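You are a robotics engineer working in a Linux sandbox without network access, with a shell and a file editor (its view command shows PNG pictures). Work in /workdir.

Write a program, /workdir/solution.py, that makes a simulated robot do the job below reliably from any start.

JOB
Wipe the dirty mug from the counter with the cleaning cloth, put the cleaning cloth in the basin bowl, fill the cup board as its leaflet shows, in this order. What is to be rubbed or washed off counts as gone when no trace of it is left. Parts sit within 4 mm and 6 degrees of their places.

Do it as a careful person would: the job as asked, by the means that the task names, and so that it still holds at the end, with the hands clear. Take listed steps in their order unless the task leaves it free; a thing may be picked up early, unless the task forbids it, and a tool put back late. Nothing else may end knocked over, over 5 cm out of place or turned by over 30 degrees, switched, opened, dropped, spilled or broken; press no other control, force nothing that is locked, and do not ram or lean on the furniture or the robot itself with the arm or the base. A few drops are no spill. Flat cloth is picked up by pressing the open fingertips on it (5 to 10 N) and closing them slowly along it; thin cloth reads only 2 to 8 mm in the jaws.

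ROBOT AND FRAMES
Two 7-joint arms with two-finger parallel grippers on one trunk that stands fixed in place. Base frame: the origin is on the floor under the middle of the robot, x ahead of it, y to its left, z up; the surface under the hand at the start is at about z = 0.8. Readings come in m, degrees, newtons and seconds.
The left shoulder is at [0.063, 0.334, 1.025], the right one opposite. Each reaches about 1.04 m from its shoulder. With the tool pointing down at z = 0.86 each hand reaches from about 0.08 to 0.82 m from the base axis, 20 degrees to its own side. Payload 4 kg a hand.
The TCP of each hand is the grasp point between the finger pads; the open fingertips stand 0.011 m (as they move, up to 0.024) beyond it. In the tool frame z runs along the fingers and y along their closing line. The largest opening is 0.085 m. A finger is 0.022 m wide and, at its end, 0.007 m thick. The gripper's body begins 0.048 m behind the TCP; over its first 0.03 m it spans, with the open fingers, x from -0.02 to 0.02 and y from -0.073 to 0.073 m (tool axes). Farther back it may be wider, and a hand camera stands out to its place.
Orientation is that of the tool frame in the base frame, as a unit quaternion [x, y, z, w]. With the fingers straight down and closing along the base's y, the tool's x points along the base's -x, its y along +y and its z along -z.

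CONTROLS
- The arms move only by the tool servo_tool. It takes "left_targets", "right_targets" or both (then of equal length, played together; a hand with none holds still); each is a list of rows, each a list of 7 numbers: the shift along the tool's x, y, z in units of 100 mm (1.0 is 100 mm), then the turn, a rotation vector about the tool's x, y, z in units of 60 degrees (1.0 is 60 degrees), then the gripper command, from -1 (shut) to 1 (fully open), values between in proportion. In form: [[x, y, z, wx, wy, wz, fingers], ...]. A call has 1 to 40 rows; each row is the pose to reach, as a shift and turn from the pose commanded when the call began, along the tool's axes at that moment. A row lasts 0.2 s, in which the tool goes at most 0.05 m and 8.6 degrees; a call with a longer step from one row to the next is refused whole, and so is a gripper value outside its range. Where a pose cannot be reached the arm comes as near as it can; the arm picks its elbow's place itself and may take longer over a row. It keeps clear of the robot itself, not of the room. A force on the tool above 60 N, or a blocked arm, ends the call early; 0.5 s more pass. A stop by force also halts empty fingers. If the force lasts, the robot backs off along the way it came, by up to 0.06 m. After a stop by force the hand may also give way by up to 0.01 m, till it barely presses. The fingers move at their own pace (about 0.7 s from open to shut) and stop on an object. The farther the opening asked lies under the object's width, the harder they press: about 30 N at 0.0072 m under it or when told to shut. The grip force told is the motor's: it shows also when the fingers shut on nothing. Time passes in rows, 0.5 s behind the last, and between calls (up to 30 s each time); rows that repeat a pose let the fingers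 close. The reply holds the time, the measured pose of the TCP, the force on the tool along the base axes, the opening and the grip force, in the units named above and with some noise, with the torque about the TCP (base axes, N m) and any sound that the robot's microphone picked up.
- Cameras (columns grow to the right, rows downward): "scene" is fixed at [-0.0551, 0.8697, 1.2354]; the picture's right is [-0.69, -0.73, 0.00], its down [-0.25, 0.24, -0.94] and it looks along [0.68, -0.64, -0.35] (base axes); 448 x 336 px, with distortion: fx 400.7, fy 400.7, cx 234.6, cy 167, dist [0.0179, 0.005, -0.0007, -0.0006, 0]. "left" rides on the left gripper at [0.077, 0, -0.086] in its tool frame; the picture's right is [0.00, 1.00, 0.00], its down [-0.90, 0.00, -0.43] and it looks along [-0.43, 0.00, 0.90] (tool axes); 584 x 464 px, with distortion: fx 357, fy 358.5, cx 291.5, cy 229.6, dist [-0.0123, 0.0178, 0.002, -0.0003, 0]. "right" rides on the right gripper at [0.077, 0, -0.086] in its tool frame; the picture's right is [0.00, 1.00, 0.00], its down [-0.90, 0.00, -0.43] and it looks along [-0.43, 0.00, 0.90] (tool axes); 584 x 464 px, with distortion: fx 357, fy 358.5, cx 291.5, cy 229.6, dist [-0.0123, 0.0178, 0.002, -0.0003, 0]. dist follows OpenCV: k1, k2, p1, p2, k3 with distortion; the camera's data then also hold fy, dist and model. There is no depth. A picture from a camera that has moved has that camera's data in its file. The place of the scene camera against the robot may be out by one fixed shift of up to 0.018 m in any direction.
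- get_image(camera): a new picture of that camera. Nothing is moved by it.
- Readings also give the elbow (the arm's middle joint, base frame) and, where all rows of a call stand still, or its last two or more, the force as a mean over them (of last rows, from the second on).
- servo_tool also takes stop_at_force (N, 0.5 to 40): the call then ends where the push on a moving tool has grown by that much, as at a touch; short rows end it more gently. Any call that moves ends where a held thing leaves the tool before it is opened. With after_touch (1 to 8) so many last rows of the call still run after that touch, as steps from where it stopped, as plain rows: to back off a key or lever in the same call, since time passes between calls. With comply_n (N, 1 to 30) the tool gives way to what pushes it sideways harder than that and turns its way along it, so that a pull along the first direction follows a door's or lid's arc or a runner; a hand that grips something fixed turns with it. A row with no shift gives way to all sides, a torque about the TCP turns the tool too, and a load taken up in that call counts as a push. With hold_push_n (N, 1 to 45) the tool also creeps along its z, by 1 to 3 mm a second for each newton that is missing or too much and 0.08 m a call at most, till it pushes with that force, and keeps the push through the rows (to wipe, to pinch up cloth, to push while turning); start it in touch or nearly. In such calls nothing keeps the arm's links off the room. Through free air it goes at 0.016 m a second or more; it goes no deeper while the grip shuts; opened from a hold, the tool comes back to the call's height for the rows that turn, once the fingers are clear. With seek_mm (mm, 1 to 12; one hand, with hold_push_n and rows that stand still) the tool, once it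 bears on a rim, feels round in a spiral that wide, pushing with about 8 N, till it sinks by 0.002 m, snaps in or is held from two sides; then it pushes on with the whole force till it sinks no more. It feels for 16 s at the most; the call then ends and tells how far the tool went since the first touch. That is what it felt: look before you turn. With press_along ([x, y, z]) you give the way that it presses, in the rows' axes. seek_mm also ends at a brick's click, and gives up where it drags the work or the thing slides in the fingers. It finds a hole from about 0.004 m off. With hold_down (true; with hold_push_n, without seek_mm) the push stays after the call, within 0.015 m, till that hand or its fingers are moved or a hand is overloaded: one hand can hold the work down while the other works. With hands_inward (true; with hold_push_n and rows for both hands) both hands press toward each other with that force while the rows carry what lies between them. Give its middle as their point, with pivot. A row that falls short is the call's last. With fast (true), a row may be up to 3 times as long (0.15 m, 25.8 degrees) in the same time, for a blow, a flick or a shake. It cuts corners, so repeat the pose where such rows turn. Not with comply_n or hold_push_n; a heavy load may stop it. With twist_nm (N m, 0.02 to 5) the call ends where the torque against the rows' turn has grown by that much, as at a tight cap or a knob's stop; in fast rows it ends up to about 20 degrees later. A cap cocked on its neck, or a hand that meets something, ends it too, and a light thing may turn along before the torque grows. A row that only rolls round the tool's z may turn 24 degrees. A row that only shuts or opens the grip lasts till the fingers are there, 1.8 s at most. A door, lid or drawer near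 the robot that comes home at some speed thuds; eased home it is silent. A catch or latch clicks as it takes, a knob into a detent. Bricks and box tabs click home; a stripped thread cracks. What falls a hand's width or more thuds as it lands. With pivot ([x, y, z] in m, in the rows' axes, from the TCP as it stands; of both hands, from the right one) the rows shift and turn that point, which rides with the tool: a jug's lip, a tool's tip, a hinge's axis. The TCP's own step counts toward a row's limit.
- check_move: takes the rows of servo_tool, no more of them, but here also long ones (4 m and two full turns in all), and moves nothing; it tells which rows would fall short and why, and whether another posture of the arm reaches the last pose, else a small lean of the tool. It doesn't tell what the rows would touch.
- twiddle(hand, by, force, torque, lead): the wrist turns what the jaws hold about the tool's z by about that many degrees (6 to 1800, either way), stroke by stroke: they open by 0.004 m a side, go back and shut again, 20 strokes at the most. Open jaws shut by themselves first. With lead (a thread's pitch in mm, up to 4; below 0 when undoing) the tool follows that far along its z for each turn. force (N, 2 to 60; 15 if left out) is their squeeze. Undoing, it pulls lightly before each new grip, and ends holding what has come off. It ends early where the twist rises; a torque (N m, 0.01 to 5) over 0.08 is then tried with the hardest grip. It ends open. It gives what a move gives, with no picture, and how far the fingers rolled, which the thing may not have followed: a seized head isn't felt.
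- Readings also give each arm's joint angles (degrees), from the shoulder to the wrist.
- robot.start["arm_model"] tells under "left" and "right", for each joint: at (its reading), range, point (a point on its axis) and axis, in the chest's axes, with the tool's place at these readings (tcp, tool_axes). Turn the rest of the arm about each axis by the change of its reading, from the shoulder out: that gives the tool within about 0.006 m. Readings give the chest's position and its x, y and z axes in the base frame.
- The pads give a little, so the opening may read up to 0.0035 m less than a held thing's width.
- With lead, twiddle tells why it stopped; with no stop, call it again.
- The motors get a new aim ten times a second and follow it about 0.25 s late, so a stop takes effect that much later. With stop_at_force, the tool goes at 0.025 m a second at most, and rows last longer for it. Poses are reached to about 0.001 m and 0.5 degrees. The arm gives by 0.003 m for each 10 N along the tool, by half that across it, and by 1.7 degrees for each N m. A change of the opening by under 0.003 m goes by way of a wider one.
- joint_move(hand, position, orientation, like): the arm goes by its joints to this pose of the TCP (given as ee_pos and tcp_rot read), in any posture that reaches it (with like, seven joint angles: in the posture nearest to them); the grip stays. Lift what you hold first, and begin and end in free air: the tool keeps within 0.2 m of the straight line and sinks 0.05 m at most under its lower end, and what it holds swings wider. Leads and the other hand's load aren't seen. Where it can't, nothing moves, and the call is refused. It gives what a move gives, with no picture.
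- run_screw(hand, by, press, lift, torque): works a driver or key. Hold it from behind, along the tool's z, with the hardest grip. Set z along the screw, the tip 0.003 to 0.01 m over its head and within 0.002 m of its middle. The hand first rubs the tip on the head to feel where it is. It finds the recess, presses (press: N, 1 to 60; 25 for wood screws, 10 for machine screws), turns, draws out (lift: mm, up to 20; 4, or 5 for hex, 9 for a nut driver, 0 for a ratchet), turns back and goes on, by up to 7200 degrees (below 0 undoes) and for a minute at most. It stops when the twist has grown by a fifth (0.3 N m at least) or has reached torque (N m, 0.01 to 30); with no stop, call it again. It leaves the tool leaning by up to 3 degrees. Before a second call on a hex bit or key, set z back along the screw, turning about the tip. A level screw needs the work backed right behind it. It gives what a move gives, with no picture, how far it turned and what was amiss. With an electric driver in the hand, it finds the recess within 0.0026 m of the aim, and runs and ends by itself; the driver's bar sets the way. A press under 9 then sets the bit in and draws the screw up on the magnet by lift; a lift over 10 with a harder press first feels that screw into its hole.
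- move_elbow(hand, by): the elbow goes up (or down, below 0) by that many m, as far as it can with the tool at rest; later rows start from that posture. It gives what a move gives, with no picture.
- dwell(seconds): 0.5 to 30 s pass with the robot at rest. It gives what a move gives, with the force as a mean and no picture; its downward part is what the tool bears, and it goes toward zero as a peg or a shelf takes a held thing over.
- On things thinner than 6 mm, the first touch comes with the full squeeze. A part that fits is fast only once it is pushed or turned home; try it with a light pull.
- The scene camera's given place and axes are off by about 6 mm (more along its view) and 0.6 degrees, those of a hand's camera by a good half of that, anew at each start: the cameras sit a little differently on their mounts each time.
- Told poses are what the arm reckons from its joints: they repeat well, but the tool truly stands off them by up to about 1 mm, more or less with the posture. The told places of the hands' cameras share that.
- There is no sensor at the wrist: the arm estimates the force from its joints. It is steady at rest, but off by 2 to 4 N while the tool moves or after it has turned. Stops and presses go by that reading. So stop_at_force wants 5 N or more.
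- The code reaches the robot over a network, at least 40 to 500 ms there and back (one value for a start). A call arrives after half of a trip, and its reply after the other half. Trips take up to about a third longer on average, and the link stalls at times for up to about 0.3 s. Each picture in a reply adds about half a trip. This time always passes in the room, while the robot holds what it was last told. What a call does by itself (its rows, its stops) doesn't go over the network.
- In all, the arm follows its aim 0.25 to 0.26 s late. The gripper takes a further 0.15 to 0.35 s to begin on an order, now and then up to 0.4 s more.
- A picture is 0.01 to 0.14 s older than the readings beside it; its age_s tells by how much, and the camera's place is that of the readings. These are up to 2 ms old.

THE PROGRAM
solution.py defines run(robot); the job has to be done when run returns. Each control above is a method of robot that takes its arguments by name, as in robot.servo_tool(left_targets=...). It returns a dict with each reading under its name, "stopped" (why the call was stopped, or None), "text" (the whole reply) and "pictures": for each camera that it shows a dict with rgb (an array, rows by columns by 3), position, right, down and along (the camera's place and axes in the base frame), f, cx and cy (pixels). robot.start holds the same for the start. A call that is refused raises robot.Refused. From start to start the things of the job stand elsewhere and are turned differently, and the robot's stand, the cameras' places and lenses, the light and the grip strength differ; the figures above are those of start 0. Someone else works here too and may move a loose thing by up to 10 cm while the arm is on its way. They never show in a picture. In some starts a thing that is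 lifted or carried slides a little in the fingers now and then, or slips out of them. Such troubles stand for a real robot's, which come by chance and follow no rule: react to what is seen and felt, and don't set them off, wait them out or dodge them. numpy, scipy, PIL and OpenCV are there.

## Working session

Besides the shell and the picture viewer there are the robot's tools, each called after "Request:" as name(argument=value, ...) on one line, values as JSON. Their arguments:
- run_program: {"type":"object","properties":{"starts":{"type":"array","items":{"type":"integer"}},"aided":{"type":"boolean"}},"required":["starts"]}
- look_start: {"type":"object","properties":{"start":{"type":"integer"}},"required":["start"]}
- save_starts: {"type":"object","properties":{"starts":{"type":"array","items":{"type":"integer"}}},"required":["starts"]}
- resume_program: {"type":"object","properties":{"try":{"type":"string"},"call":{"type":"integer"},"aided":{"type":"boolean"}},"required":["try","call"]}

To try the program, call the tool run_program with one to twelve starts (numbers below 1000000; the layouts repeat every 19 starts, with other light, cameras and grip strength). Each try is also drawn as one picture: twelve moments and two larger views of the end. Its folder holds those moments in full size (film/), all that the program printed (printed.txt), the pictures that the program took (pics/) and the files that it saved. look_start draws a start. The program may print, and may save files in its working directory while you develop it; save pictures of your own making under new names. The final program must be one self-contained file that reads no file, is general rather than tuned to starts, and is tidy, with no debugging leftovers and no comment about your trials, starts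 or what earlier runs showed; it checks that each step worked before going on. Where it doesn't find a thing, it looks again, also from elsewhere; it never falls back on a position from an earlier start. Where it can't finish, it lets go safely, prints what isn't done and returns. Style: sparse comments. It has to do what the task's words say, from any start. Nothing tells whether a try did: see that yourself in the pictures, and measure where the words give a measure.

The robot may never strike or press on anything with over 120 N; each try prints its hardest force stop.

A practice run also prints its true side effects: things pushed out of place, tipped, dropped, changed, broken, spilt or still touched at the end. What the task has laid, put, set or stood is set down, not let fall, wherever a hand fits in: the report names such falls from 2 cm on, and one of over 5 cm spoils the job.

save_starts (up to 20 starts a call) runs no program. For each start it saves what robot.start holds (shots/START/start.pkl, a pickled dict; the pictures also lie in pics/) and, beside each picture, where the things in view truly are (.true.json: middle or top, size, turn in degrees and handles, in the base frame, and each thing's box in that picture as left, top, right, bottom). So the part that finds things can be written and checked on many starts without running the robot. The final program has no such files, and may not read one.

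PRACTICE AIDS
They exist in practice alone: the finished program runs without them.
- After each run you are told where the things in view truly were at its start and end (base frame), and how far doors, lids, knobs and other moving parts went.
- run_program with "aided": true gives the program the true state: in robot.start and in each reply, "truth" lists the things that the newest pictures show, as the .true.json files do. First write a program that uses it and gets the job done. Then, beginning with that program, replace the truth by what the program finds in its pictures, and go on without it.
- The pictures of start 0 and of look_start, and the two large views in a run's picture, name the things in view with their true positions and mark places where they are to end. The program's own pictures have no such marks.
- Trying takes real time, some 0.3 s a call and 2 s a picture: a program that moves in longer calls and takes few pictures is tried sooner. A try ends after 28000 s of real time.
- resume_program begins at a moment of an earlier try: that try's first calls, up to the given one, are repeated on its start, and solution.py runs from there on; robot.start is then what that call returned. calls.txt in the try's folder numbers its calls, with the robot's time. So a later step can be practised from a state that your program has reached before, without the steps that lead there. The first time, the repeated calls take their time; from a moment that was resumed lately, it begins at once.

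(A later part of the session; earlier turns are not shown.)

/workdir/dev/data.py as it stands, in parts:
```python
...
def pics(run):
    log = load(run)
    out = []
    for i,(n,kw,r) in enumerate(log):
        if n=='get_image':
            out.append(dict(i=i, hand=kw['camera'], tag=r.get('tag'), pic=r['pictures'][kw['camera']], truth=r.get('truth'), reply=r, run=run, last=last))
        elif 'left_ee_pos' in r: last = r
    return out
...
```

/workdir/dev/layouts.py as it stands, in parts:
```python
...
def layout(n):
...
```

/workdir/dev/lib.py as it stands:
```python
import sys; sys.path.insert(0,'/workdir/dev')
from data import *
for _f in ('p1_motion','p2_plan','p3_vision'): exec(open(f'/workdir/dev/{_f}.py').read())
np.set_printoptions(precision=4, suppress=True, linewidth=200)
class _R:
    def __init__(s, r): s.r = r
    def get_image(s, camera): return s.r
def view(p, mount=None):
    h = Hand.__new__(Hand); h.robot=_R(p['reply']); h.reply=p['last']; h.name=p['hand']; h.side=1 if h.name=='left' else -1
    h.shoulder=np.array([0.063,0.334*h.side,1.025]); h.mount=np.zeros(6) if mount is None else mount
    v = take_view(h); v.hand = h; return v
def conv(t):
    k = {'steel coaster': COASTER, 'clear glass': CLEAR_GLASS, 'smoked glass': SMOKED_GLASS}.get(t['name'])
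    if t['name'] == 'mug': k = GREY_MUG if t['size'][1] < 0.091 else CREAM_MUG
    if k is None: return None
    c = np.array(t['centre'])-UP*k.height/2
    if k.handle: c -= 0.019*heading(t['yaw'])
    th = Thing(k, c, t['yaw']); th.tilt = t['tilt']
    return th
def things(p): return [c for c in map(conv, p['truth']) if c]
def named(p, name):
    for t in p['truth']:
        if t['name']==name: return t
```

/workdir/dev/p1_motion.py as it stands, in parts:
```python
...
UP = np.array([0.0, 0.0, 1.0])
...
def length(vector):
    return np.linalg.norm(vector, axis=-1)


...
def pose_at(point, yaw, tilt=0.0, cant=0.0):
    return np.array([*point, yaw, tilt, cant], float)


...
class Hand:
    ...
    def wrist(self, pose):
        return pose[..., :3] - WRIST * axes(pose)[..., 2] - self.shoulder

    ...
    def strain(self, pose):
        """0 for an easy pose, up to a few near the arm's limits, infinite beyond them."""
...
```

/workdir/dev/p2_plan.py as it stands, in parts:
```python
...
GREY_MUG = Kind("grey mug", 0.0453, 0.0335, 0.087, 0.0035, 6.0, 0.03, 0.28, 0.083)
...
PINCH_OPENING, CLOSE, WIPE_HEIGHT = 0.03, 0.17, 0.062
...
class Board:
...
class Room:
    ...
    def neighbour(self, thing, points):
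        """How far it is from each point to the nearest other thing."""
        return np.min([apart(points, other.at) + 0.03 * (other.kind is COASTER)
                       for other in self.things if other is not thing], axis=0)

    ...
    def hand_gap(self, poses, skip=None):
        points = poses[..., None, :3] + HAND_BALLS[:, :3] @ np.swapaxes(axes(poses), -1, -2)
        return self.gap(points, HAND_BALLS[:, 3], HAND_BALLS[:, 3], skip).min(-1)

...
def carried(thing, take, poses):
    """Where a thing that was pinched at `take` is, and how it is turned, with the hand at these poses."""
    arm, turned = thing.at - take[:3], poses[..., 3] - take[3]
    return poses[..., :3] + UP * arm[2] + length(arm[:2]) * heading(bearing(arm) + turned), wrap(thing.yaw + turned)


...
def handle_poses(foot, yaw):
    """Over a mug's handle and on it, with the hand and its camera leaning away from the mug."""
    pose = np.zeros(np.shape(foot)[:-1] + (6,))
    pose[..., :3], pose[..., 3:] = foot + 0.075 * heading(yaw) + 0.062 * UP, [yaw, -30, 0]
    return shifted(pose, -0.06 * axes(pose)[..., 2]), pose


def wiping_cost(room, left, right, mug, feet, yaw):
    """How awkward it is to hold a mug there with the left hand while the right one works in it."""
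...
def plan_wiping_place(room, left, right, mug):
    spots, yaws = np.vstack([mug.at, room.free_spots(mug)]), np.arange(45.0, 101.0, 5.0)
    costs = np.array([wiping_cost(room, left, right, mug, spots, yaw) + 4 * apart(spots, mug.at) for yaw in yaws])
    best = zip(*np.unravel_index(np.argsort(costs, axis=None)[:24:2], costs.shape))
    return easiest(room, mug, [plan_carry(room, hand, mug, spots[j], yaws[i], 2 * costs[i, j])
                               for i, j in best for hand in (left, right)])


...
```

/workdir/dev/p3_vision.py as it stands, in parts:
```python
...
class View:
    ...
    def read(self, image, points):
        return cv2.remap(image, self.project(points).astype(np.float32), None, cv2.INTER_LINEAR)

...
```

View /tmp/t.png

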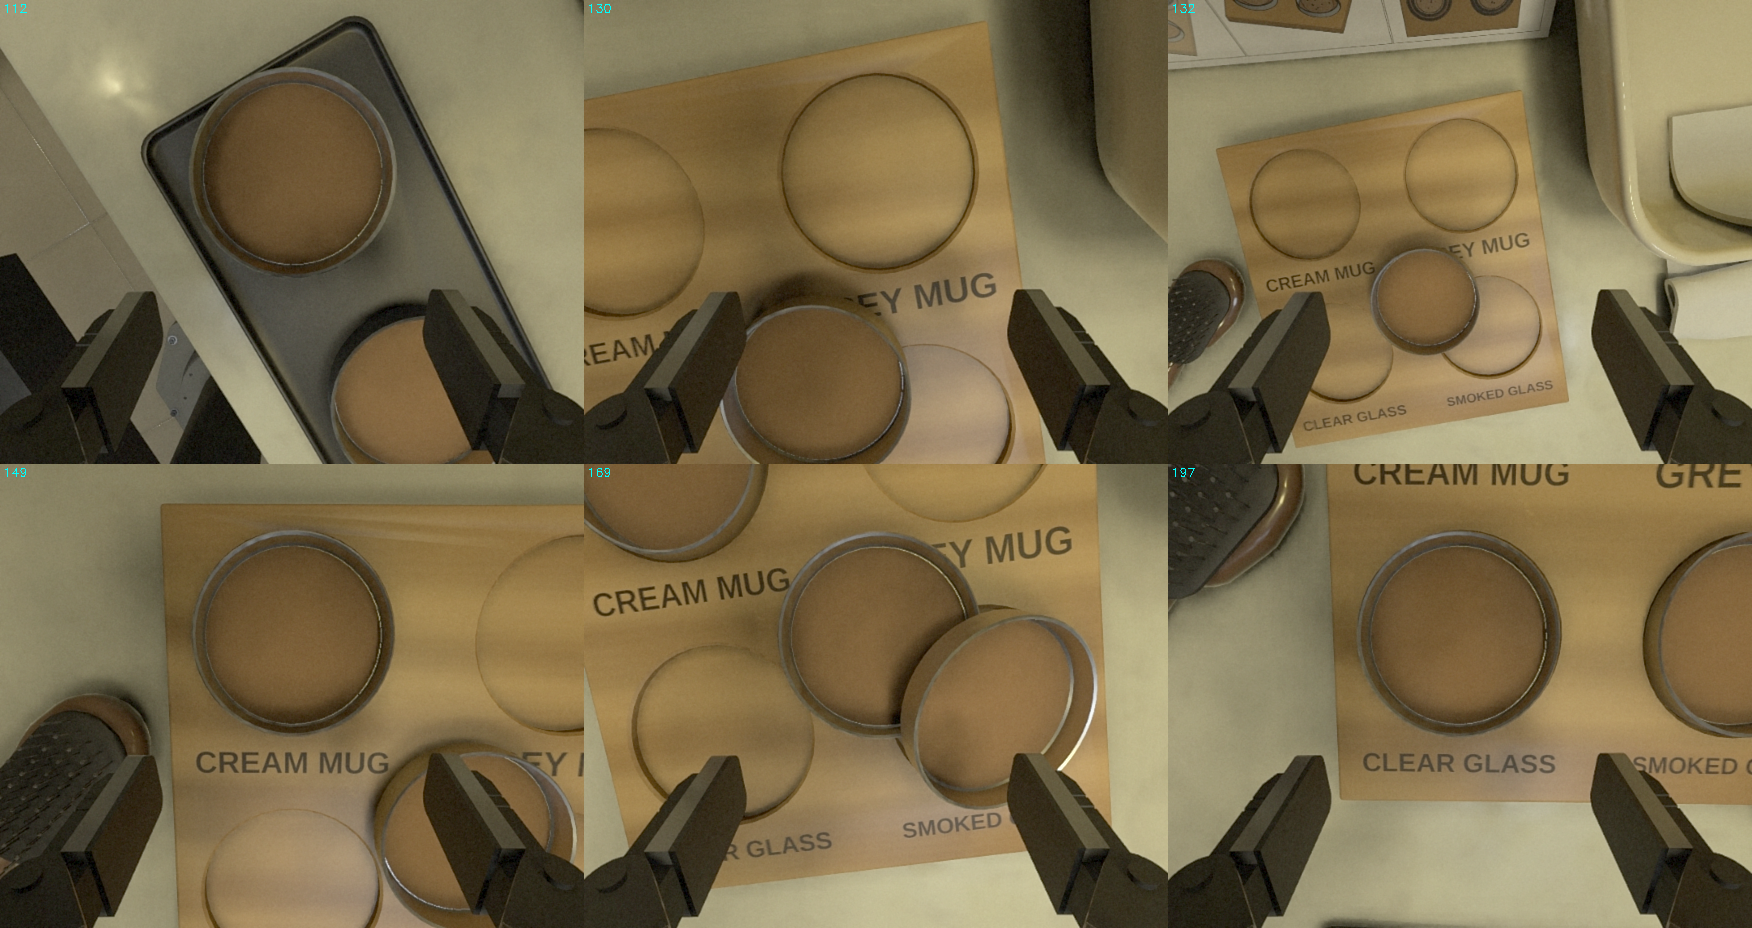

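View /tmp/t2.png

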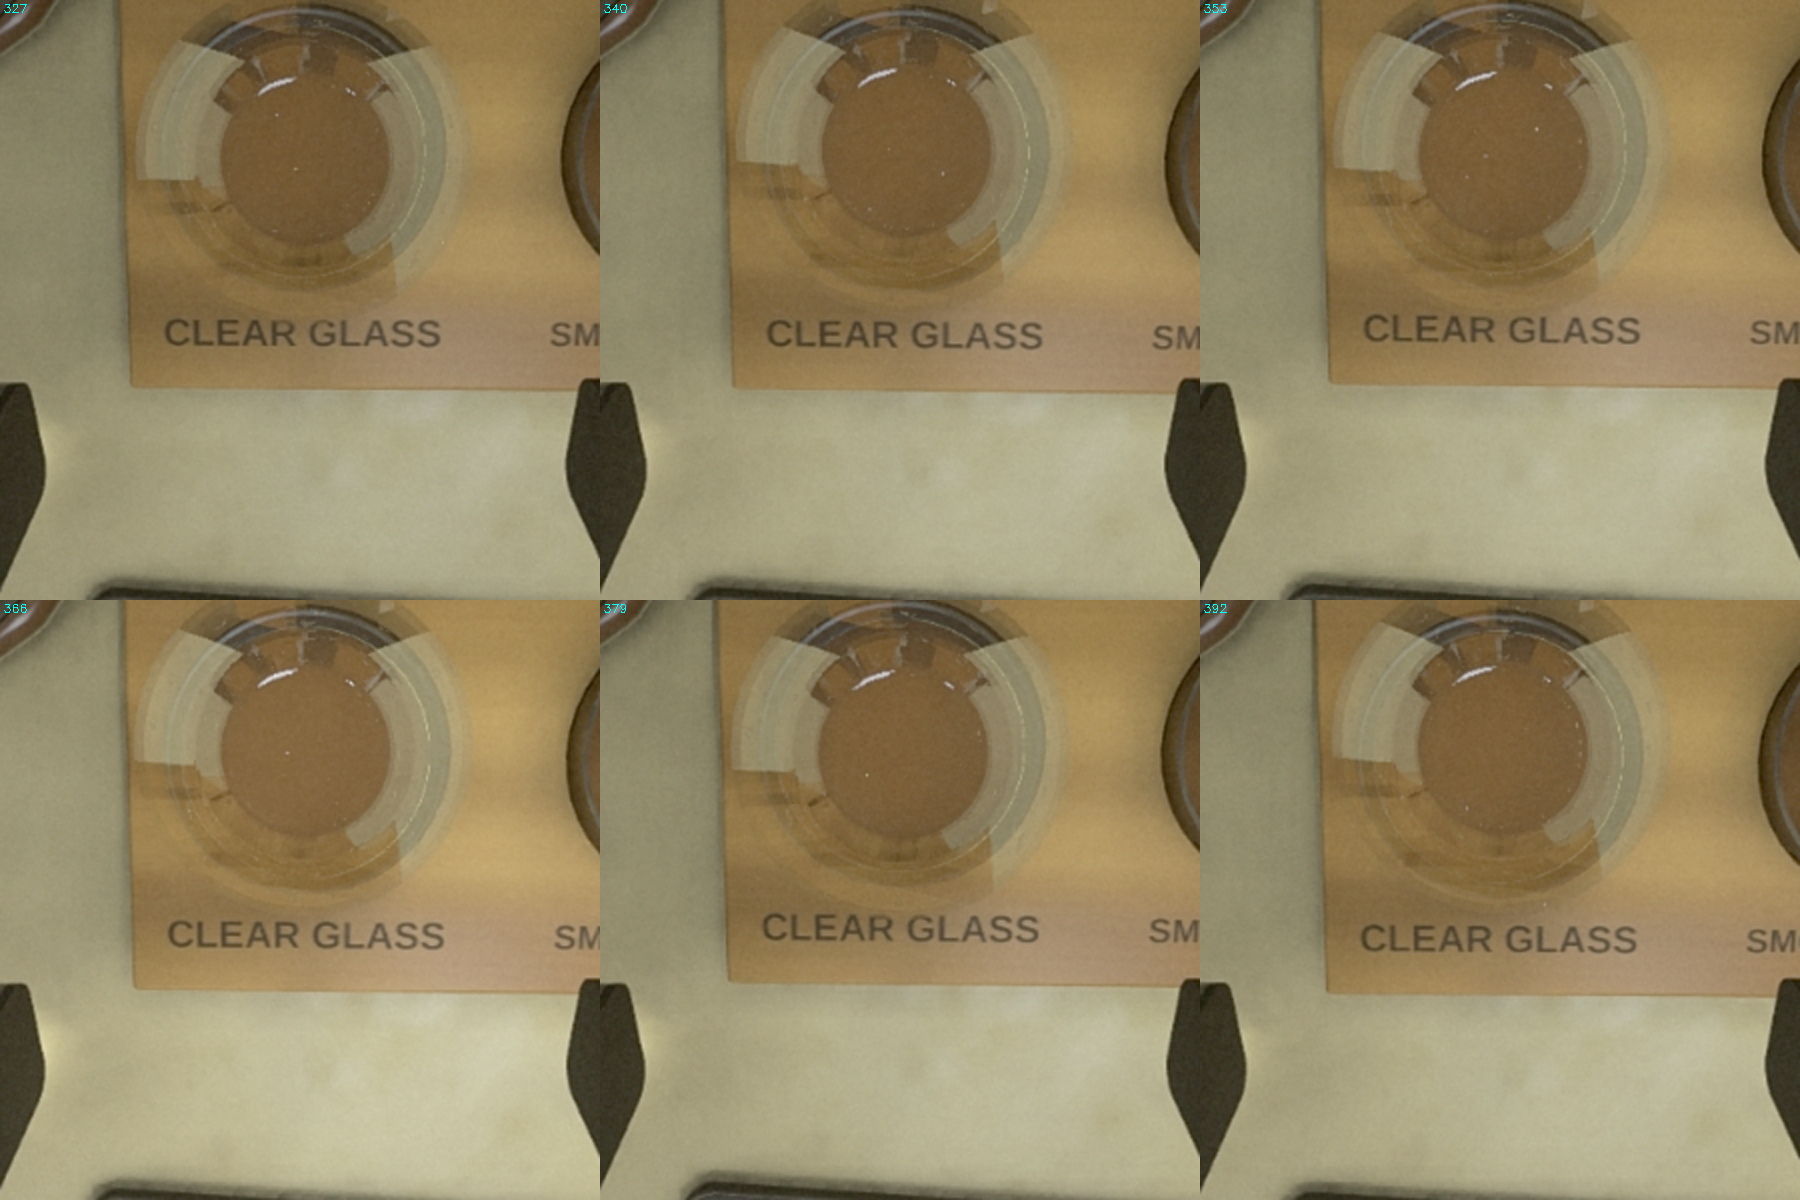

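```bash
cd /workdir; for s in 3 9 21; do echo "=== $s"; sed -n '1,/stains \[1.0, [-0-9.e]*, /p' runs/013_start$s/printed.txt | grep -E "DBG (wiping|carry|locate|stains|things|bowl)|Trouble|STOP" | cut -c1-200; done
```

```text
=== 3
DBG bowl [0.789 0.048 0.828] 0.4768038
DBG bowl [0.792 0.048 0.828] 0.456107
DBG things [('coaster', array([0.327, 0.345, 0.8  ])), ('coaster', array([0.316, 0.458, 0.8  ])), ('coaster', array([0.351, 0.225, 0.8  ])), ('coaster', array([0.306, 0.57 , 0.8  ])), ('cream mug', ar
DBG locate cream mug [0.4007 0.0088 0.8   ] 0.5325117194652558 0.17
DBG locate grey mug [ 0.3576 -0.2107  0.8   ] 0.532750108242035 0.17
DBG locate grey mug [ 0.3575 -0.2109  0.8   ] 0.4719334030151367 0.17
DBG wiping cost inf
DBG locate grey mug [ 0.354  -0.2135  0.8   ] 0.6587826991081238 0.17
DBG carry grey mug right 2.404651624147828 [ 0.3678 -0.2535  0.8809 19.      0.      6.    ] [ 0.436  -0.2532  0.8809 67.5     0.      6.    ] 0.04800000000000004
DBG locate grey mug [ 0.3972 -0.2359  0.8   ] 0.5602623009681702 0.17
DBG wiping cost inf
DBG locate grey mug [ 0.3938 -0.2382  0.8   ] 0.6383108282089234 0.17
DBG carry grey mug right 1.8738659857842366 [ 0.4041 -0.2792  0.8809 14.      0.      6.    ] [ 0.3994 -0.2801  0.8809  7.5     0.      6.    ] 0.04800000000000004
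DBG locate grey mug [ 0.3928 -0.2378  0.8   ] 0.518394478559494 0.17
DBG wiping cost inf
DBG locate grey mug [ 0.3892 -0.2396  0.8   ] 0.7126882457733155 0.17
DBG carry grey mug right 1.9344295109157625 [ 0.3991 -0.2806  0.8809 13.5     0.      6.    ] [ 0.4025 -0.2789  0.8809  7.5     0.      6.    ] 0.04800000000000004
Trouble: there is no room to wipe the mug
DBG locate grey mug [ 0.396 -0.237  0.8  ] 0.5655245566368103 0.17
DBG wiping cost 2.7686562028333577
DBG locate grey mug [ 0.3928 -0.2386  0.8   ] 0.6909389877319336 0.17
DBG carry grey mug right 1.874888677880562 [ 0.4027 -0.2797  0.8809 13.5     0.      6.    ] [ 0.3983 -0.2805  0.8809  7.5     0.      6.    ] 0.04800000000000004
DBG locate grey mug [ 0.3925 -0.2381  0.8   ] 0.49896556973457334 0.17
DBG wiping cost inf
DBG locate grey mug [ 0.3889 -0.2397  0.8   ] 0.6734549188613892 0.17
DBG carry grey mug right 1.937247466137446 [ 0.3988 -0.2808  0.8809 13.5     0.      6.    ] [ 0.4025 -0.2789  0.8809  7.5     0.      6.    ] 0.04800000000000004
DBG locate grey mug [ 0.3962 -0.2363  0.8   ] 0.5593009376525879 0.17
DBG wiping cost 2.797163732811606
DBG locate grey mug [ 0.3971 -0.2368  0.8   ] 0.5326838874816895 0.17
DBG stains [1.0, 0.022674657]
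DBG locate grey mug [ 0.397 -0.237  0.8  ] 0.5987699413299561 0.17
DBG wiping cost 2.698827865322126
DBG locate grey mug [ 0.3973 -0.237   0.8   ] 0.5707402014732361 0.17
DBG stains [1.0, 0.022674657, 0.008188345]
=== 9
DBG bowl [ 0.89  -0.098  0.828] 0.4194368
DBG bowl [ 0.893 -0.103  0.828] 0.4468284
DBG things [('coaster', array([0.468, 0.027, 0.8  ])), ('coaster', array([0.474, 0.143, 0.8  ])), ('coaster', array([0.482, 0.255, 0.8  ])), ('coaster', array([0.488, 0.37 , 0.8  ])), ('cream mug', ar
DBG locate cream mug [ 0.4715 -0.1277  0.8   ] 0.5356473112106324 0.17
DBG locate grey mug [ 0.4054 -0.3221  0.8   ] 0.512748339176178 0.17
DBG locate grey mug [ 0.4033 -0.3211  0.8   ] 0.609261908531189 0.17
DBG wiping cost inf
DBG locate grey mug [ 0.4032 -0.3212  0.8   ] 0.6353881740570069 0.17
DBG carry grey mug right 4.0373580737901325 [ 0.4036 -0.3634  0.8809  0.5     0.      6.    ] [ 0.3721 -0.3542  0.8809 12.5     0.      6.    ] 0.04800000000000004
DBG locate grey mug [ 0.3619 -0.3133  0.8   ] 0.48898194074630735 0.17
DBG wiping cost inf
DBG locate grey mug [ 0.3598 -0.3155  0.8   ] 0.5999870085716248 0.17
DBG carry grey mug right 3.715458217033439 [ 0.3609 -0.3577  0.8809  1.5     0.      6.    ] [ 0.3612 -0.3552  0.8809 -2.5     0.      6.    ] 0.04800000000000004
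DBG locate grey mug [ 0.3625 -0.3142  0.8   ] 0.48329136610031126 0.17
DBG wiping cost inf
DBG locate grey mug [ 0.3602 -0.3161  0.8   ] 0.6271978402137757 0.17
DBG carry grey mug right 3.716503878501965 [ 0.3613 -0.3584  0.8809  1.5     0.      6.    ] [ 0.3612 -0.3552  0.8809 -2.5     0.      6.    ] 0.04800000000000004
Trouble: there is no room to wipe the mug
DBG locate grey mug [ 0.3625 -0.3133  0.8   ] 0.48711428880691526 0.17
DBG wiping cost inf
DBG locate grey mug [ 0.3602 -0.3151  0.8   ] 0.5789376878738404 0.17
DBG carry grey mug right 3.7120373162195297 [ 0.3616 -0.3574  0.8809  2.      0.      6.    ] [ 0.3612 -0.3552  0.8809 -2.5     0.      6.    ] 0.04800000000000004
DBG locate grey mug [ 0.363  -0.3133  0.8   ] 0.5115465307235718 0.17
DBG wiping cost inf
DBG locate grey mug [ 0.361  -0.3155  0.8   ] 0.6126285576820374 0.17
DBG carry grey mug right 3.708159780933623 [ 0.3617 -0.3577  0.8809  1.      0.      6.    ] [ 0.3612 -0.3552  0.8809 -2.5     0.      6.    ] 0.04800000000000004
DBG locate grey mug [ 0.3627 -0.3127  0.8   ] 0.5275276684761048 0.17
DBG wiping cost inf
DBG locate grey mug [ 0.3607 -0.3149  0.8   ] 0.6321449065208435 0.17
DBG carry grey mug right 3.7073511216483195 [ 0.3618 -0.3572  0.8809  1.5     0.      6.    ] [ 0.3612 -0.3552  0.8809 -2.5     0.      6.    ] 0.04800000000000004
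Trouble: there is no room to wipe the mug
DBG locate grey mug [ 0.3628 -0.3127  0.8   ] 0.5533391618728638 0.17
DBG wiping cost inf
DBG locate grey mug [ 0.3611 -0.3148  0.8   ] 0.624282398223877 0.17
DBG carry grey mug right 3.7042002857798253 [ 0.3618 -0.3571  0.8809  1.      0.      6.    ] [ 0.3612 -0.3552  0.8809 -2.5     0.      6.    ] 0.04800000000000004
DBG locate grey mug [ 0.363  -0.3131  0.8   ] 0.5072366082668305 0.17
DBG wiping cost 1.9581171751717366
DBG locate grey mug [ 0.3624 -0.3131  0.8   ] 0.5046807312965393 0.17
DBG stains [1.0, -0.02008156]
DBG locate grey mug [ 0.3625 -0.3131  0.8   ] 0.5398283386230469 0.17
DBG wiping cost 1.961166717706852
DBG locate grey mug [ 0.3626 -0.313   0.8   ] 0.5456300163269043 0.17
DBG stains [1.0, -0.02008156, 0.0042231153]
=== 21
DBG bowl [ 0.842 -0.095  0.828] 0.45193526
DBG bowl [ 0.846 -0.099  0.828] 0.43213764
DBG things [('coaster', array([0.361, 0.016, 0.8  ])), ('coaster', array([0.361, 0.357, 0.8  ])), ('coaster', array([0.361, 0.129, 0.8  ])), ('coaster', array([0.36 , 0.242, 0.8  ])), ('grey mug', arr
DBG locate cream mug [ 0.3551 -0.134   0.8   ] 0.5524411582946778 0.17
DBG locate grey mug [ 0.3392 -0.2889  0.8   ] 0.5410761022567749 0.17
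DBG locate grey mug [ 0.3389 -0.2889  0.8   ] 0.5363143467903138 0.17
DBG wiping cost inf
DBG locate grey mug [ 0.3379 -0.2867  0.8   ] 0.7088408851623536 0.17
DBG carry grey mug right 9.649635757289731 [  0.309   -0.3176   0.8809 -43.       0.       6.    ] [ 0.3581 -0.3503  0.8809 95.      0.      6.    ] 0.04800000000000004
DBG locate grey mug [ 0.3175 -0.3531  0.8   ] 0.5164524102210999 0.17
DBG wiping cost inf
DBG locate grey mug [ 0.3129 -0.3536  0.8   ] 0.5890838885307312 0.17
DBG carry grey mug right 7.8306451675237705 [ 0.3253 -0.394   0.8809 17.      0.      6.    ] [ 0.3221 -0.3948  0.8809 12.5     0.      6.    ] 0.04800000000000004
DBG locate grey mug [ 0.3151 -0.3532  0.8   ] 0.441272177696228 0.17
DBG wiping cost inf
DBG locate grey mug [ 0.3094 -0.3536  0.8   ] 0.6154944682121277 0.17
DBG carry grey mug right 7.699149092761532 [ 0.3218 -0.394   0.8809 17.      0.      6.    ] [ 0.3186 -0.3949  0.8809 12.5     0.      6.    ] 0.04800000000000004
Trouble: there is no room to wipe the mug
DBG locate grey mug [ 0.3115 -0.3528  0.8   ] 0.47373644351959227 0.17
DBG wiping cost inf
DBG locate grey mug [ 0.3061 -0.3548  0.8   ] 0.6895662927627564 0.17
DBG carry grey mug right 7.39283090313583 [ 0.3181 -0.3953  0.8809 16.5     0.      6.    ] [ 0.3153 -0.396   0.8809 12.5     0.      6.    ] 0.04800000000000004
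DBG locate grey mug [ 0.3085 -0.3535  0.8   ] 0.4511815094947815 0.17
DBG wiping cost inf
DBG locate grey mug [ 0.3029 -0.3555  0.8   ] 0.6959792160987854 0.17
DBG carry grey mug right 7.296452457059947 [ 0.3204 -0.394   0.8809 24.5     0.      6.    ] [ 0.3173 -0.3952  0.8809 20.      0.      6.    ] 0.04800000000000004
DBG locate grey mug [ 0.3047 -0.3545  0.8   ] 0.46936906218528746 0.17
DBG wiping cost inf
DBG locate grey mug [ 0.2988 -0.3567  0.8   ] 0.7166545772552491 0.17
DBG carry grey mug right 6.591769057433853 [ 0.3215 -0.3923  0.8809 32.5     0.      6.    ] [ 0.3149 -0.3957  0.8809 22.5     0.      6.    ] 0.04800000000000004
Trouble: there is no room to wipe the mug
DBG locate grey mug [ 0.2996 -0.3566  0.8   ] 0.556524076461792 0.17
DBG wiping cost 3.7587980593652337
DBG locate grey mug [ 0.295  -0.3586  0.8   ] 0.692174174785614 0.17
DBG carry grey mug right 5.986696691561686 [ 0.3145 -0.3961  0.8809 27.5     0.      6.    ] [ 0.3111 -0.3976  0.8809 22.5     0.      6.    ] 0.04800000000000004
DBG locate grey mug [ 0.2958 -0.3577  0.8   ] 0.5151159548759461 0.17
DBG wiping cost 3.933571959547944
DBG locate grey mug [ 0.2959 -0.3573  0.8   ] 0.4548491024971008 0.17
DBG stains [1.0, 0.068115845]
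DBG locate grey mug [ 0.2944 -0.3575  0.8   ] 0.535851993560791 0.17
DBG wiping cost inf
Trouble: the right hand is not free
DBG locate grey mug [ 0.2958 -0.3572  0.8   ] 0.44237408876419065 0.17
DBG wiping cost inf
Trouble: the right hand is not free
DBG locate grey mug [ 0.2959 -0.3576  0.8   ] 0.4228737437725067 0.17
DBG wiping cost 3.93021442187581
DBG locate grey mug [ 0.2957 -0.3579  0.8   ] 0.47538132309913633 0.17
DBG stains [1.0, 0.068115845, 0.04319799]
```

```bash
cd /workdir; cat dev/layouts.py; cat dev/fake.py; grep "DBG things" runs/013_start21/printed.txt
```

```text
exec(open('/workdir/dev/lib.py').read())
import json
class _S:
    def __init__(s,n): s.start=pickle.load(open(f'/workdir/shots/{n}/start.pkl','rb'))
def layout(n):
    T={}
    for f in glob.glob(f'/workdir/shots/{n}/pics/*.true.json'):
        for t in json.load(open(f))['things']: T[t['name'], tuple(t.get('centre', ()))] = t
    p={'truth':list(T.values())}; room=Room(); room.things=things(p); room.bowl=np.array(named(p,'basin bowl')['top']) if named(p,'basin bowl') else np.array(named(p,'towel')['centre'])+[0.198,0.014,-0.013]
    b=named(p,'cup board'); room.board=Board(np.array([*b['centre'][:2],BOARD_TOP]),b['yaw'])
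    C=sorted([t.at for t in room.things if t.kind is COASTER and t.at[2]>0.802],key=lambda a:a[1]); tray=Board((C[0]+C[-1])/2,bearing(C[-1]-C[0])); t={'size':[0.465,0.125]}
    g=grid(room.worktop,(0.26,0.7),0.015).reshape(-1,3)
    room.bare=g[(g[:,0]<room.bowl[0]-TOWEL-0.05)&(g[:,0]>room.bowl[0]-0.59+0.05)&(g[:,1]>room.bowl[1]-0.6)&((np.abs(tray.spot(g))-np.array(t['size'][:2])/2).max(1)>0.055)&(g[:,1]<room.bowl[1]+0.2)]
    r=_S(n); return room,Hand(r,'left'),Hand(r,'right')
"""kinematic stand-in with a flat-shaded camera, for dry runs: fake.py layout[:trouble,...] ..."""
exec(open('/workdir/dev/layouts.py').read())
import runpy, os
Rot = Rotation
class Fake:
    class Refused(Exception): pass
    def __init__(s, n, troubles):
        s.room, _, _ = layout(n); s.rng = np.random.default_rng(n); s.troubles = troubles
        s.start = pickle.load(open(f'/workdir/shots/{n}/start.pkl','rb')); s.cam = s.start['pictures']; s.start['pictures'] = {}
        s.s = dict(s.start); s.s['text'] = ''; s.held = {}; s.cloth = s.room.bowl+[-0.11,-0.382,-0.013]; s.dirt = 1.0; s.lifts = 0
        s.tray = np.array([t.at for t in s.room.things if t.kind is COASTER and t.at[2] > 0.802]); s.board0 = s.room.board.at
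    def get_image(s, camera):
        R = Rot.from_quat(s.s[camera+'_tcp_rot']); pic = dict(s.cam[camera]); room = s.room; a = np.radians(25.5)
        pic.update(position=s.s[camera+'_ee_pos']+R.apply(LENS), right=R.apply([0,1,0]), down=R.apply([-np.cos(a),0,-np.sin(a)]), along=R.apply([-np.sin(a),0,np.cos(a)]))
        v = View(pic, np.array([.002,-.002,.003,.004,-.003,.005]), []); im = np.full(v.rgb.shape, (40,40,40), np.uint8)
        def fill(P, c):
            P = np.array(P).reshape(-1,3); loc = (P-v.lens)@v.frame.T; P = P[loc[:,2] > 0.02]
            if len(P) > 2: cv2.fillConvexPoly(im, cv2.convexHull((v.project(P)*16).astype(np.int32)), [int(x) for x in c], cv2.LINE_AA, 4)
        b = at_height(room.bowl, .8)
        fill(grid(b-[0.2,0,0],(0.39,0.7),0.01), (130,110,75)); fill(grid(room.bowl+[.035,0,0],(.22,.25),.01), (150,125,85)); fill(polar(room.bowl+PLUG,[.03]), (30,30,30))
        B = room.board; fill(B.point(grid(np.zeros(3),BOARD_HALF,.01)[...,:2]), (110,70,25))
        for r in RECESSES: fill(polar(B.point(r),[.048]), (90,55,20))
        for t in sorted(room.things, key=lambda t: (t.kind is not COASTER, -apart(t.at, v.lens))):
            k = t.kind; c = np.array({COASTER:(70,60,45),GREY_MUG:(40,36,28),CREAM_MUG:(190,165,120),SMOKED_GLASS:(90,76,52),CLEAR_GLASS:(165,140,96)}[k])
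            if k.handle: fill([t.at+o*heading(t.yaw)+w*heading(t.yaw+90)+UP*z for o,z in ((.04,.07),(.083,.06)) for w in (-.006,.006)], c)
            fill([polar(t.at,[k.floor]),polar(t.top,[k.radius])], c*0.95); fill(polar(t.top,[k.radius]), c*1.1)
            fill(polar(t.top,[k.radius-k.wall]), (2+16*s.dirt,2+6*s.dirt,2) if k is GREY_MUG else c*0.85)
            if apart(t.at, v.lens) < 0.1 or not k.handle: fill(polar(t.at+UP*CORK,[k.floor]), c*1.05)
        g = np.random.default_rng(1); getattr(s, 'inmug', 0) or fill(s.cloth+heading(np.arange(0.,360,72))*.07, (75,60,40))
        for i in range(0 if getattr(s, 'inmug', 0) else 150):
            p = s.cloth+heading(g.uniform(0,360))*.06*g.uniform()**.5; fill(p+g.normal(size=(3,3))*[.008,.008,0], np.array((75,60,40))*g.uniform(.7,1.2))
        pic['rgb'] = np.clip(cv2.GaussianBlur(im.astype(np.float32),(0,0),.8)+s.rng.normal(size=im.shape)*1.2,0,255).astype(np.uint8)
        return dict(pictures={camera: pic}, stopped=None)
    def joint_move(s, hand, position, orientation, like):
        s.s[hand+'_ee_pos'] = position; s.s[hand+'_tcp_rot'] = orientation; s.s[hand+'_joint angles'] = like; s.s['t'] += 6; s.s['stopped'] = None; return dict(s.s)
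    def trouble(s, name):
        if name in s.troubles: s.troubles.remove(name); print('!!!! TROUBLE', name); return True
    def servo_tool(s, **kw):
        room = s.room; s.s['stopped'] = None
        for h in ('left','right'):
            rows = kw.get(h+'_targets')
            if not rows: continue
            a = np.array([[0]*7]+rows); assert len(rows) <= 40 and np.abs(a[:,6]).max() <= 1
            r = Rot.from_rotvec(a[:,3:6]*60, degrees=True); d = (r[:-1].inv()*r[1:]).as_rotvec(degrees=True); st = length(np.diff(a[:,:3],axis=0))
            assert st.max() <= 0.5 and (length(d) <= np.where((st < 1e-6) & (length(d[:,:2]) < 1e-3), 24, 8.6)).all(), (st, d)
            t = s.held.get(h); n = len(rows); slip = False
            if t is not None and st.sum() > 0.5:
                s.lifts += 1
                if s.trouble(f'slip{s.lifts}'): n = n//2; slip = True; s.s['stopped'] = 'slip'
            p0 = np.array(s.s[h+'_ee_pos']); R0 = Rot.from_quat(s.s[h+'_tcp_rot']); p = p0+R0.apply(a[n,:3]/10); R = R0*r[n]
            s.s[h+'_ee_pos'] = p.round(4).tolist(); s.s[h+'_tcp_rot'] = R.as_quat().tolist(); g = (a[-1,6]+1)*0.0425; s.s['t'] += 0.2*n+0.8
            tip = p+R.apply([0,0,.01]); w = 0.0002
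            if t == 'cloth': s.cloth = p-UP*.05; s.dirt = max(0, s.dirt-(p[2] < .87)*length(d).sum()/3000); w = .01
            elif t == 'board': room.move_board(Board(room.board.at+(p-p0)*[1,1,0], room.board.yaw)); w = .044
            elif t == 'handle': w = .0124
            elif t: dR = R*R0.inv(); t.at = p+dR.apply(t.at-p0); t.yaw += dR.as_euler('ZXY',degrees=True)[0]; w = .0051
            if t is not None and (g > w or slip):
                if t == 'cloth': s.cloth = at_height(s.cloth, .843 if room.in_bowl(s.cloth) else .815); s.inmug = any(apart(s.cloth, c.at) < .03 for c in room.cups)
                elif isinstance(t, Thing): z = t.at[2]; room.stand(t, t.at); print('---- released', t.kind.name, 'drop', round(z-t.at[2],4))
                s.held[h] = None; w = .0002
            elif t is None and g < .035:
                c = [c for c in room.things if abs(apart(tip,c.at)-c.kind.radius) < .01 and c.top[2]-.03 < tip[2] < c.top[2]+.01]
                if g > .02: s.held[h] = 'board' if p[2] < .835 and room.board.beyond(p) < 0 else None; w = .044*bool(s.held[h])
                elif apart(p, s.cloth) < .03 and p[2] < .88 and h == 'right': s.held[h] = 'cloth'; w = .01
                elif c: s.held[h] = c[0]; w = .005
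                elif any(apart(p, c.at+.075*heading(c.yaw)) < .01 and p[2] < .87 for c in room.cups): s.held[h] = 'handle'; w = .0124
            s.s[h+'_finger_gap'] = round(max(g, w),4)
            for c in room.things:
                if length(c.top-p) < .08 and s.trouble(c.kind.name.split()[0]):
                    f = room.free_spots(c); f = f[(apart(f,c.at) < .1) & (apart(f,c.at) > .04)]
                    if len(f): c.at = f[s.rng.integers(len(f))]
            if length(room.board.at-p) < .12 and s.trouble('board'): room.move_board(Board(room.board.at+[.02,.06,0], room.board.yaw+8))
            if length(room.board.at-p) < .15 and isinstance(t, Thing) and t.kind.handle and s.trouble('late'): room.move_board(Board(room.board.at+[.02,.06,0], room.board.yaw+8))
            if length(s.cloth-p) < .1 and s.trouble('cloth'): s.cloth = s.cloth+[-.02,-.08,0]
        return dict(s.s)
os.makedirs('/tmp/fake', exist_ok=True); os.chdir('/tmp/fake')
for n in sys.argv[1:]:
    print('=====', n); n, _, tr = n.partition(':'); f = Fake(int(n), tr.split(',')); runpy.run_path('/workdir/solution.py')['run'](f); B = f.room.board
    print('END time', round(f.s['t']), 'dirt', f.dirt, 'cloth', f.room.in_bowl(f.cloth), 'board', round(apart(B.at, f.board0),3), 'off', [round(min(apart(t.at, B.point(r)) for r in RECESSES)*1000,1) for t in f.room.things], 'left over', f.troubles)
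DBG things [('coaster', array([0.361, 0.016, 0.8  ])), ('coaster', array([0.361, 0.357, 0.8  ])), ('coaster', array([0.361, 0.129, 0.8  ])), ('coaster', array([0.36 , 0.242, 0.8  ])), ('grey mug', array([ 0.333, -0.288,  0.8  ])), ('smoked glass', array([ 0.483, -0.339,  0.8  ])), ('cream mug', array([ 0.351, -0.134,  0.8  ])), ('clear glass', array([ 0.402, -0.473,  0.8  ]))] [ 0.7361 -0.4781  0.815 ]
```

View /workdir/runs/013_start21/film.png

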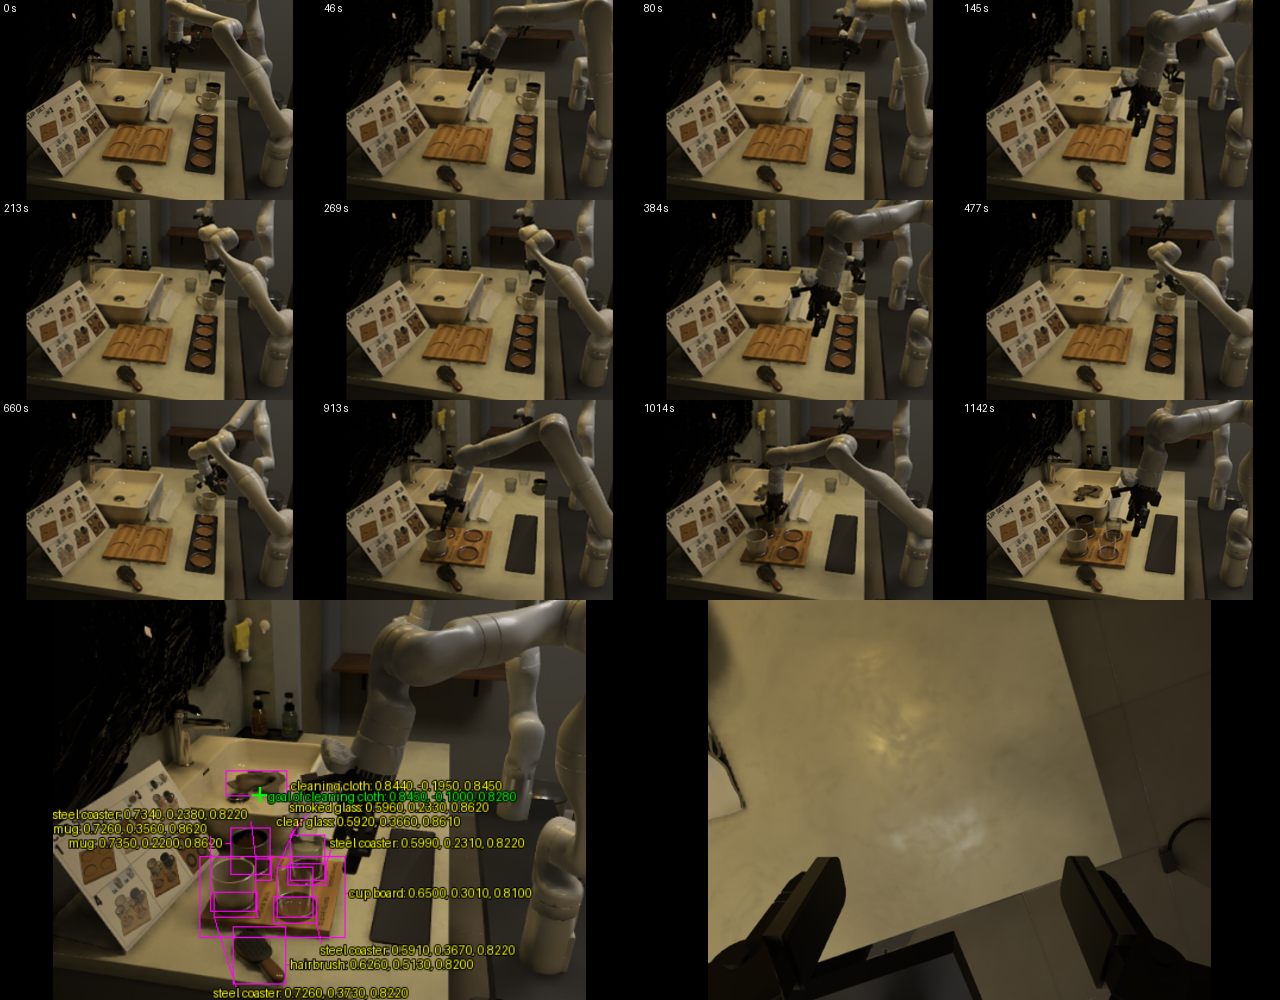

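```bash
cd /workdir; cat > /tmp/a.py <<'E'
exec(open('/workdir/dev/layouts.py').read())
for n in range(19):
    room,l,r=layout(n)
    mug=[t for t in room.things if t.kind is GREY_MUG]
    if not mug: print(n,'no mug'); continue
    mug=mug[0]
    plan=plan_wiping_place(room,l,r,mug)
    at,yaw=carried(mug,plan.take,plan.put)
    over,hold=handle_poses(at,yaw)
    inside=pose_at(at+UP*WIPE_HEIGHT,0)
    print(n,len(room.things),mug.at[:2],round(mug.yaw),'->',at[:2],round(float(yaw)),'cost %.1f plan %.1f'%(wiping_cost(room,l,r,mug,at,yaw),plan.cost),'span over %.3f hold %.3f gap %.3f nb %.3f rspan %.3f'%(length(l.wrist(over)),length(l.wrist(hold)),room.hand_gap(hold,mug),room.neighbour(mug,at),length(r.wrist(inside))), 'strain',l.strain(over).round(2),l.strain(hold).round(2),r.strain(inside).round(2))
E
python3 /tmp/a.py; grep -h "hold_handle  " runs/013_start{3,9,21}/printed.txt | cut -c1-150 | head -12;  grep -h -B1 "hold_handle  " runs/013_start{3,9,21}/printed.txt | grep travel | cut -c1-150
```

```text
0 8 [ 0.4413 -0.16  ] -88 -> [ 0.455 -0.195] 45 cost 4.1 plan 9.1 span over 0.690 hold 0.673 gap 0.016 nb 0.129 rspan 0.438 strain 0.23 0.04 0.0
1 8 [ 0.4584 -0.1755] -113 -> [ 0.48 -0.24] 60 cost 0.9 plan 3.2 span over 0.668 hold 0.660 gap 0.031 nb 0.160 rspan 0.450 strain 0.02 0.01 0.0
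2 8 [ 0.3373 -0.289 ] -88 -> [ 0.455 -0.22 ] 55 cost 2.3 plan 6.4 span over 0.660 hold 0.649 gap 0.032 nb 0.126 rspan 0.433 strain 0.0 0.0 0.0
3 8 [ 0.3564 -0.213 ] 12 -> [ 0.405 -0.235] 60 cost 0.9 plan 2.4 span over 0.605 hold 0.598 gap 0.036 nb 0.185 rspan 0.383 strain 0.01 0.02 0.0
4 8 [ 0.505  -0.2961] -96 -> [ 0.37  -0.355] 90 cost 1.7 plan 5.3 span over 0.551 hold 0.562 gap 0.031 nb 0.229 rspan 0.341 strain 0.7 0.75 0.0
5 8 [ 0.3938 -0.2276] 17 -> [ 0.32  -0.095] 75 cost 1.5 plan 4.5 span over 0.403 hold 0.393 gap 0.031 nb 0.139 rspan 0.376 strain 0.05 0.08 0.0
6 8 [ 0.4204 -0.358 ] 12 -> [ 0.37  -0.385] 95 cost 5.2 plan 11.3 span over 0.563 hold 0.578 gap 0.012 nb 0.127 rspan 0.347 strain 0.95 0.99 0.0
7 8 [ 0.444  -0.1697] -179 -> [ 0.505 -0.13 ] 50 cost 2.3 plan 5.8 span over 0.682 hold 0.665 gap 0.035 nb 0.133 rspan 0.504 strain 0.13 0.01 0.0
8 8 [ 0.2973 -0.221 ] 88 -> [ 0.285 -0.205] 50 cost 2.3 plan 4.9 span over 0.541 hold 0.529 gap 0.024 nb 0.151 rspan 0.301 strain 0.0 0.0 0.19
9 8 [ 0.4057 -0.3229] 83 -> [ 0.37 -0.31] 95 cost 1.8 plan 4.0 span over 0.505 hold 0.516 gap 0.030 nb 0.194 rspan 0.339 strain 0.81 0.86 0.0
10 8 [ 0.3545 -0.3075] 60 -> [ 0.35  -0.335] 60 cost 1.1 plan 2.4 span over 0.629 hold 0.627 gap 0.037 nb 0.160 rspan 0.321 strain 0.07 0.09 0.02
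11 8 [ 0.4133 -0.1555] -103 -> [ 0.44  -0.205] 50 cost 1.1 plan 3.4 span over 0.660 hold 0.646 gap 0.032 nb 0.162 rspan 0.426 strain 0.0 0.0 0.0
12 8 [ 0.3796 -0.1891] -117 -> [ 0.32  -0.285] 45 cost 1.5 plan 4.7 span over 0.641 hold 0.631 gap 0.034 nb 0.165 rspan 0.298 strain 0.0 0.0 0.25
13 8 [ 0.493  -0.1502] -99 -> [ 0.505 -0.175] 75 cost 0.6 plan 2.3 span over 0.595 hold 0.591 gap 0.036 nb 0.170 rspan 0.493 strain 0.03 0.05 0.0
14 8 [ 0.3658 -0.2034] -172 -> [ 0.3658 -0.2034] 55 cost 1.0 plan 2.6 span over 0.578 hold 0.567 gap 0.031 nb 0.170 rspan 0.367 strain 0.0 0.0 0.0
15 8 [ 0.3884 -0.2158] -40 -> [ 0.455 -0.225] 55 cost 1.3 plan 3.5 span over 0.661 hold 0.650 gap 0.028 nb 0.158 rspan 0.430 strain 0.0 0.0 0.0
16 8 [ 0.3576 -0.3392] 107 -> [ 0.3576 -0.3392] 60 cost 1.0 plan 2.3 span over 0.638 hold 0.636 gap 0.032 nb 0.227 rspan 0.328 strain 0.06 0.09 0.0
17 8 [ 0.3327 -0.2391] -95 -> [ 0.425 -0.305] 60 cost 1.0 plan 3.5 span over 0.662 hold 0.658 gap 0.031 nb 0.194 rspan 0.399 strain 0.03 0.04 0.0
18 8 [ 0.401  -0.2647] 142 -> [ 0.27 -0.09] 75 cost 1.4 plan 4.9 span over 0.361 hold 0.351 gap 0.033 nb 0.145 rspan 0.347 strain 0.07 0.12 0.0
#130 t316.4 l [0.4256, -0.1675, 0.8615] F [0.7, 0.7, 0.3] gap 0.0403 0.1 q [20, 53, -39, 79, 2, 44, -111] hold_handle  
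#131 t317.9 l [0.4256, -0.1674, 0.8618] F [1.4, 0.4, 0.7] gap 0.0128 29.7 q [20, 53, -39, 79, 2, 44, -111] hold_handle  
#157 t397.2 l [0.4266, -0.1681, 0.8616] F [1.2, -2.0, -1.8] gap 0.0403 0.1 q [19, 53, -40, 79, 4, 44, -111] hold_handle  
#158 t398.7 l [0.4265, -0.168, 0.8616] F [1.3, -1.6, -1.1] gap 0.0128 29.6 q [19, 53, -40, 79, 4, 44, -111] hold_handle  
#169 t396.5 l [0.3538, -0.2385, 0.8621] F [0.6, 1.0, 0.5] gap 0.0404 0.1 q [45, 42, -19, 93, -2, 19, -151] hold_handle  
#170 t398.0 l [0.3538, -0.2383, 0.862] F [0.2, 0.8, 0.1] gap 0.0128 45.5 q [45, 42, -19, 93, -2, 19, -151] hold_handle  
#193 t471.9 l [0.3529, -0.2385, 0.8614] F [0.8, 1.7, -1.5] gap 0.0404 0.0 q [45, 42, -18, 93, -2, 19, -151] hold_handle  
#194 t473.4 l [0.3531, -0.2384, 0.8614] F [0.1, 1.5, -0.6] gap 0.0128 44.7 q [45, 42, -19, 93, -2, 19, -151] hold_handle  
#171 t474.8 l [0.3438, -0.3003, 0.8616] F [-0.5, 1.5, 0.9] gap 0.0396 0.0 q [35, 66, -50, 56, 18, 60, -115] hold_handle  
#172 t476.6 l [0.3445, -0.3002, 0.8621] F [-1.3, 0.1, 0.4] gap 0.0128 24.9 q [35, 66, -50, 56, 18, 60, -115] hold_handle  
#220 t625.7 l [0.3437, -0.2998, 0.8617] F [2.3, 0.4, 1.8] gap 0.0405 0.1 q [44, 59, -24, 57, -10, 59, -100] hold_handle  
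#221 t627.5 l [0.344, -0.2997, 0.8621] F [0.7, 0.3, 2.0] gap 0.0128 24.5 q [44, 59, -24, 57, -10, 59, -100] hold_handle  
#129 t313.2 l [0.438, -0.1405, 0.9142] F [-0.3, 3.6, 3.9] gap 0.0403 0.0 q [15, 48, -41, 78, 2, 51, -110] travel  
#156 t393.9 l [0.4387, -0.141, 0.9135] F [-0.6, 0.8, 1.7] gap 0.0403 0.1 q [15, 48, -41, 78, 2, 51, -110] travel  
#168 t393.3 l [0.3501, -0.2087, 0.9137] F [3.2, 1.5, 2.1] gap 0.0404 0.0 q [41, 34, -20, 96, -5, 24, -149] travel  
#192 t468.6 l [0.349, -0.2086, 0.9137] F [-0.9, -0.8, 1.5] gap 0.0404 0.1 q [41, 35, -22, 96, -3, 24, -151] travel  
#170 t471.2 l [0.3636, -0.2767, 0.9143] F [0.3, 7.1, -4.0] gap 0.0396 0.1 q [32, 62, -53, 54, 18, 66, -115] travel  
#219 t622.1 l [0.363, -0.2766, 0.9138] F [-1.0, 1.0, -2.4] gap 0.0405 0.2 q [41, 55, -24, 55, -10, 65, -100] travel  
```

```bash
cd /workdir
cat > dev/mkloc.py <<'E'
"""caches the locate pictures of runs with mount, kind, estimate and truth"""
exec(open('/workdir/dev/lib.py').read())
import re
for run in sys.argv[1:]:
    P = {p['i']: p for p in pics(run)}; out=[]; mount=np.zeros(6); board=None
    for line in open(f'/workdir/runs/{run}/printed.txt'):
        m = re.match(r'#(\d+) pic', line)
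        if m: last = P[int(m[1])]
        m = re.match(r'DBG cal Board.*?\) \[(.*?)\]', line)
        if m: mount=np.array(m[1].split(),float)
        m = re.match(r'DBG locate (\D+) \[(.*?)\] (\S+) (\S+)', line)
        if m:
            p=dict(last); p['last']={k:v for k,v in p['last'].items() if k!='pictures'}
            p.update(kind=m[1], est=np.array(m[2].split(),float), clarity=float(m[3]), height=float(m[4]), mount=mount if p['hand']=='left' else np.zeros(6)); out.append(p)
    pickle.dump(out,open(f'/tmp/loc_{run}.pkl','wb')); print(run,len(out),mount)
E
python3 dev/mkloc.py $(ls runs | grep -E "^013_|^012_start(0|11|14|5|9)$"); df -h /tmp | tail -1
```

```text
012_start0 41 [ 0.0022  0.0007 -0.0058 -0.0024  0.0008  0.0046]
012_start11 46 [-0.0019  0.003   0.0027 -0.0057 -0.0025  0.0187]
012_start14 47 [ 0.     -0.0021 -0.0012 -0.0049  0.0056  0.0193]
012_start5 33 [ 0.0012  0.0035  0.0062 -0.006   0.0008  0.0031]
012_start9 49 [ 0.0006  0.0031 -0.0084  0.0037 -0.0011  0.0189]
013_start0 28 [ 0.0022  0.0004 -0.0059 -0.0018  0.0002  0.0008]
013_start1 31 [-0.0005  0.0042  0.0033 -0.0031 -0.0028 -0.0014]
013_start13 30 [ 0.      0.0017 -0.0022  0.0003  0.0011  0.0003]
013_start14 32 [ 0.0002 -0.0024 -0.0011 -0.0036  0.0046  0.0009]
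013_start16 33 [-0.001   0.001  -0.001  -0.0004 -0.0033  0.0001]
013_start21 44 [ 0.0014 -0.0025  0.0026 -0.001   0.0016 -0.0001]
013_start3 41 [ 0.0017 -0.0007 -0.0041 -0.0001 -0.0024  0.0009]
013_start37 29 [-0.0015  0.0006 -0.0048 -0.0008 -0.0002  0.0004]
013_start4 44 [ 0.0002  0.002   0.0057  0.0044  0.0029 -0.    ]
013_start6 32 [ 0.0001  0.0005  0.0004  0.0022 -0.0015  0.0003]
013_start7 8 [ 0.0012  0.0036 -0.0014 -0.0009  0.0016  0.0003]
013_start9 45 [ 0.001   0.0033 -0.0083  0.0031 -0.0015  0.0005]
/dev/vda        252G  4.7G   77G   6% /
```

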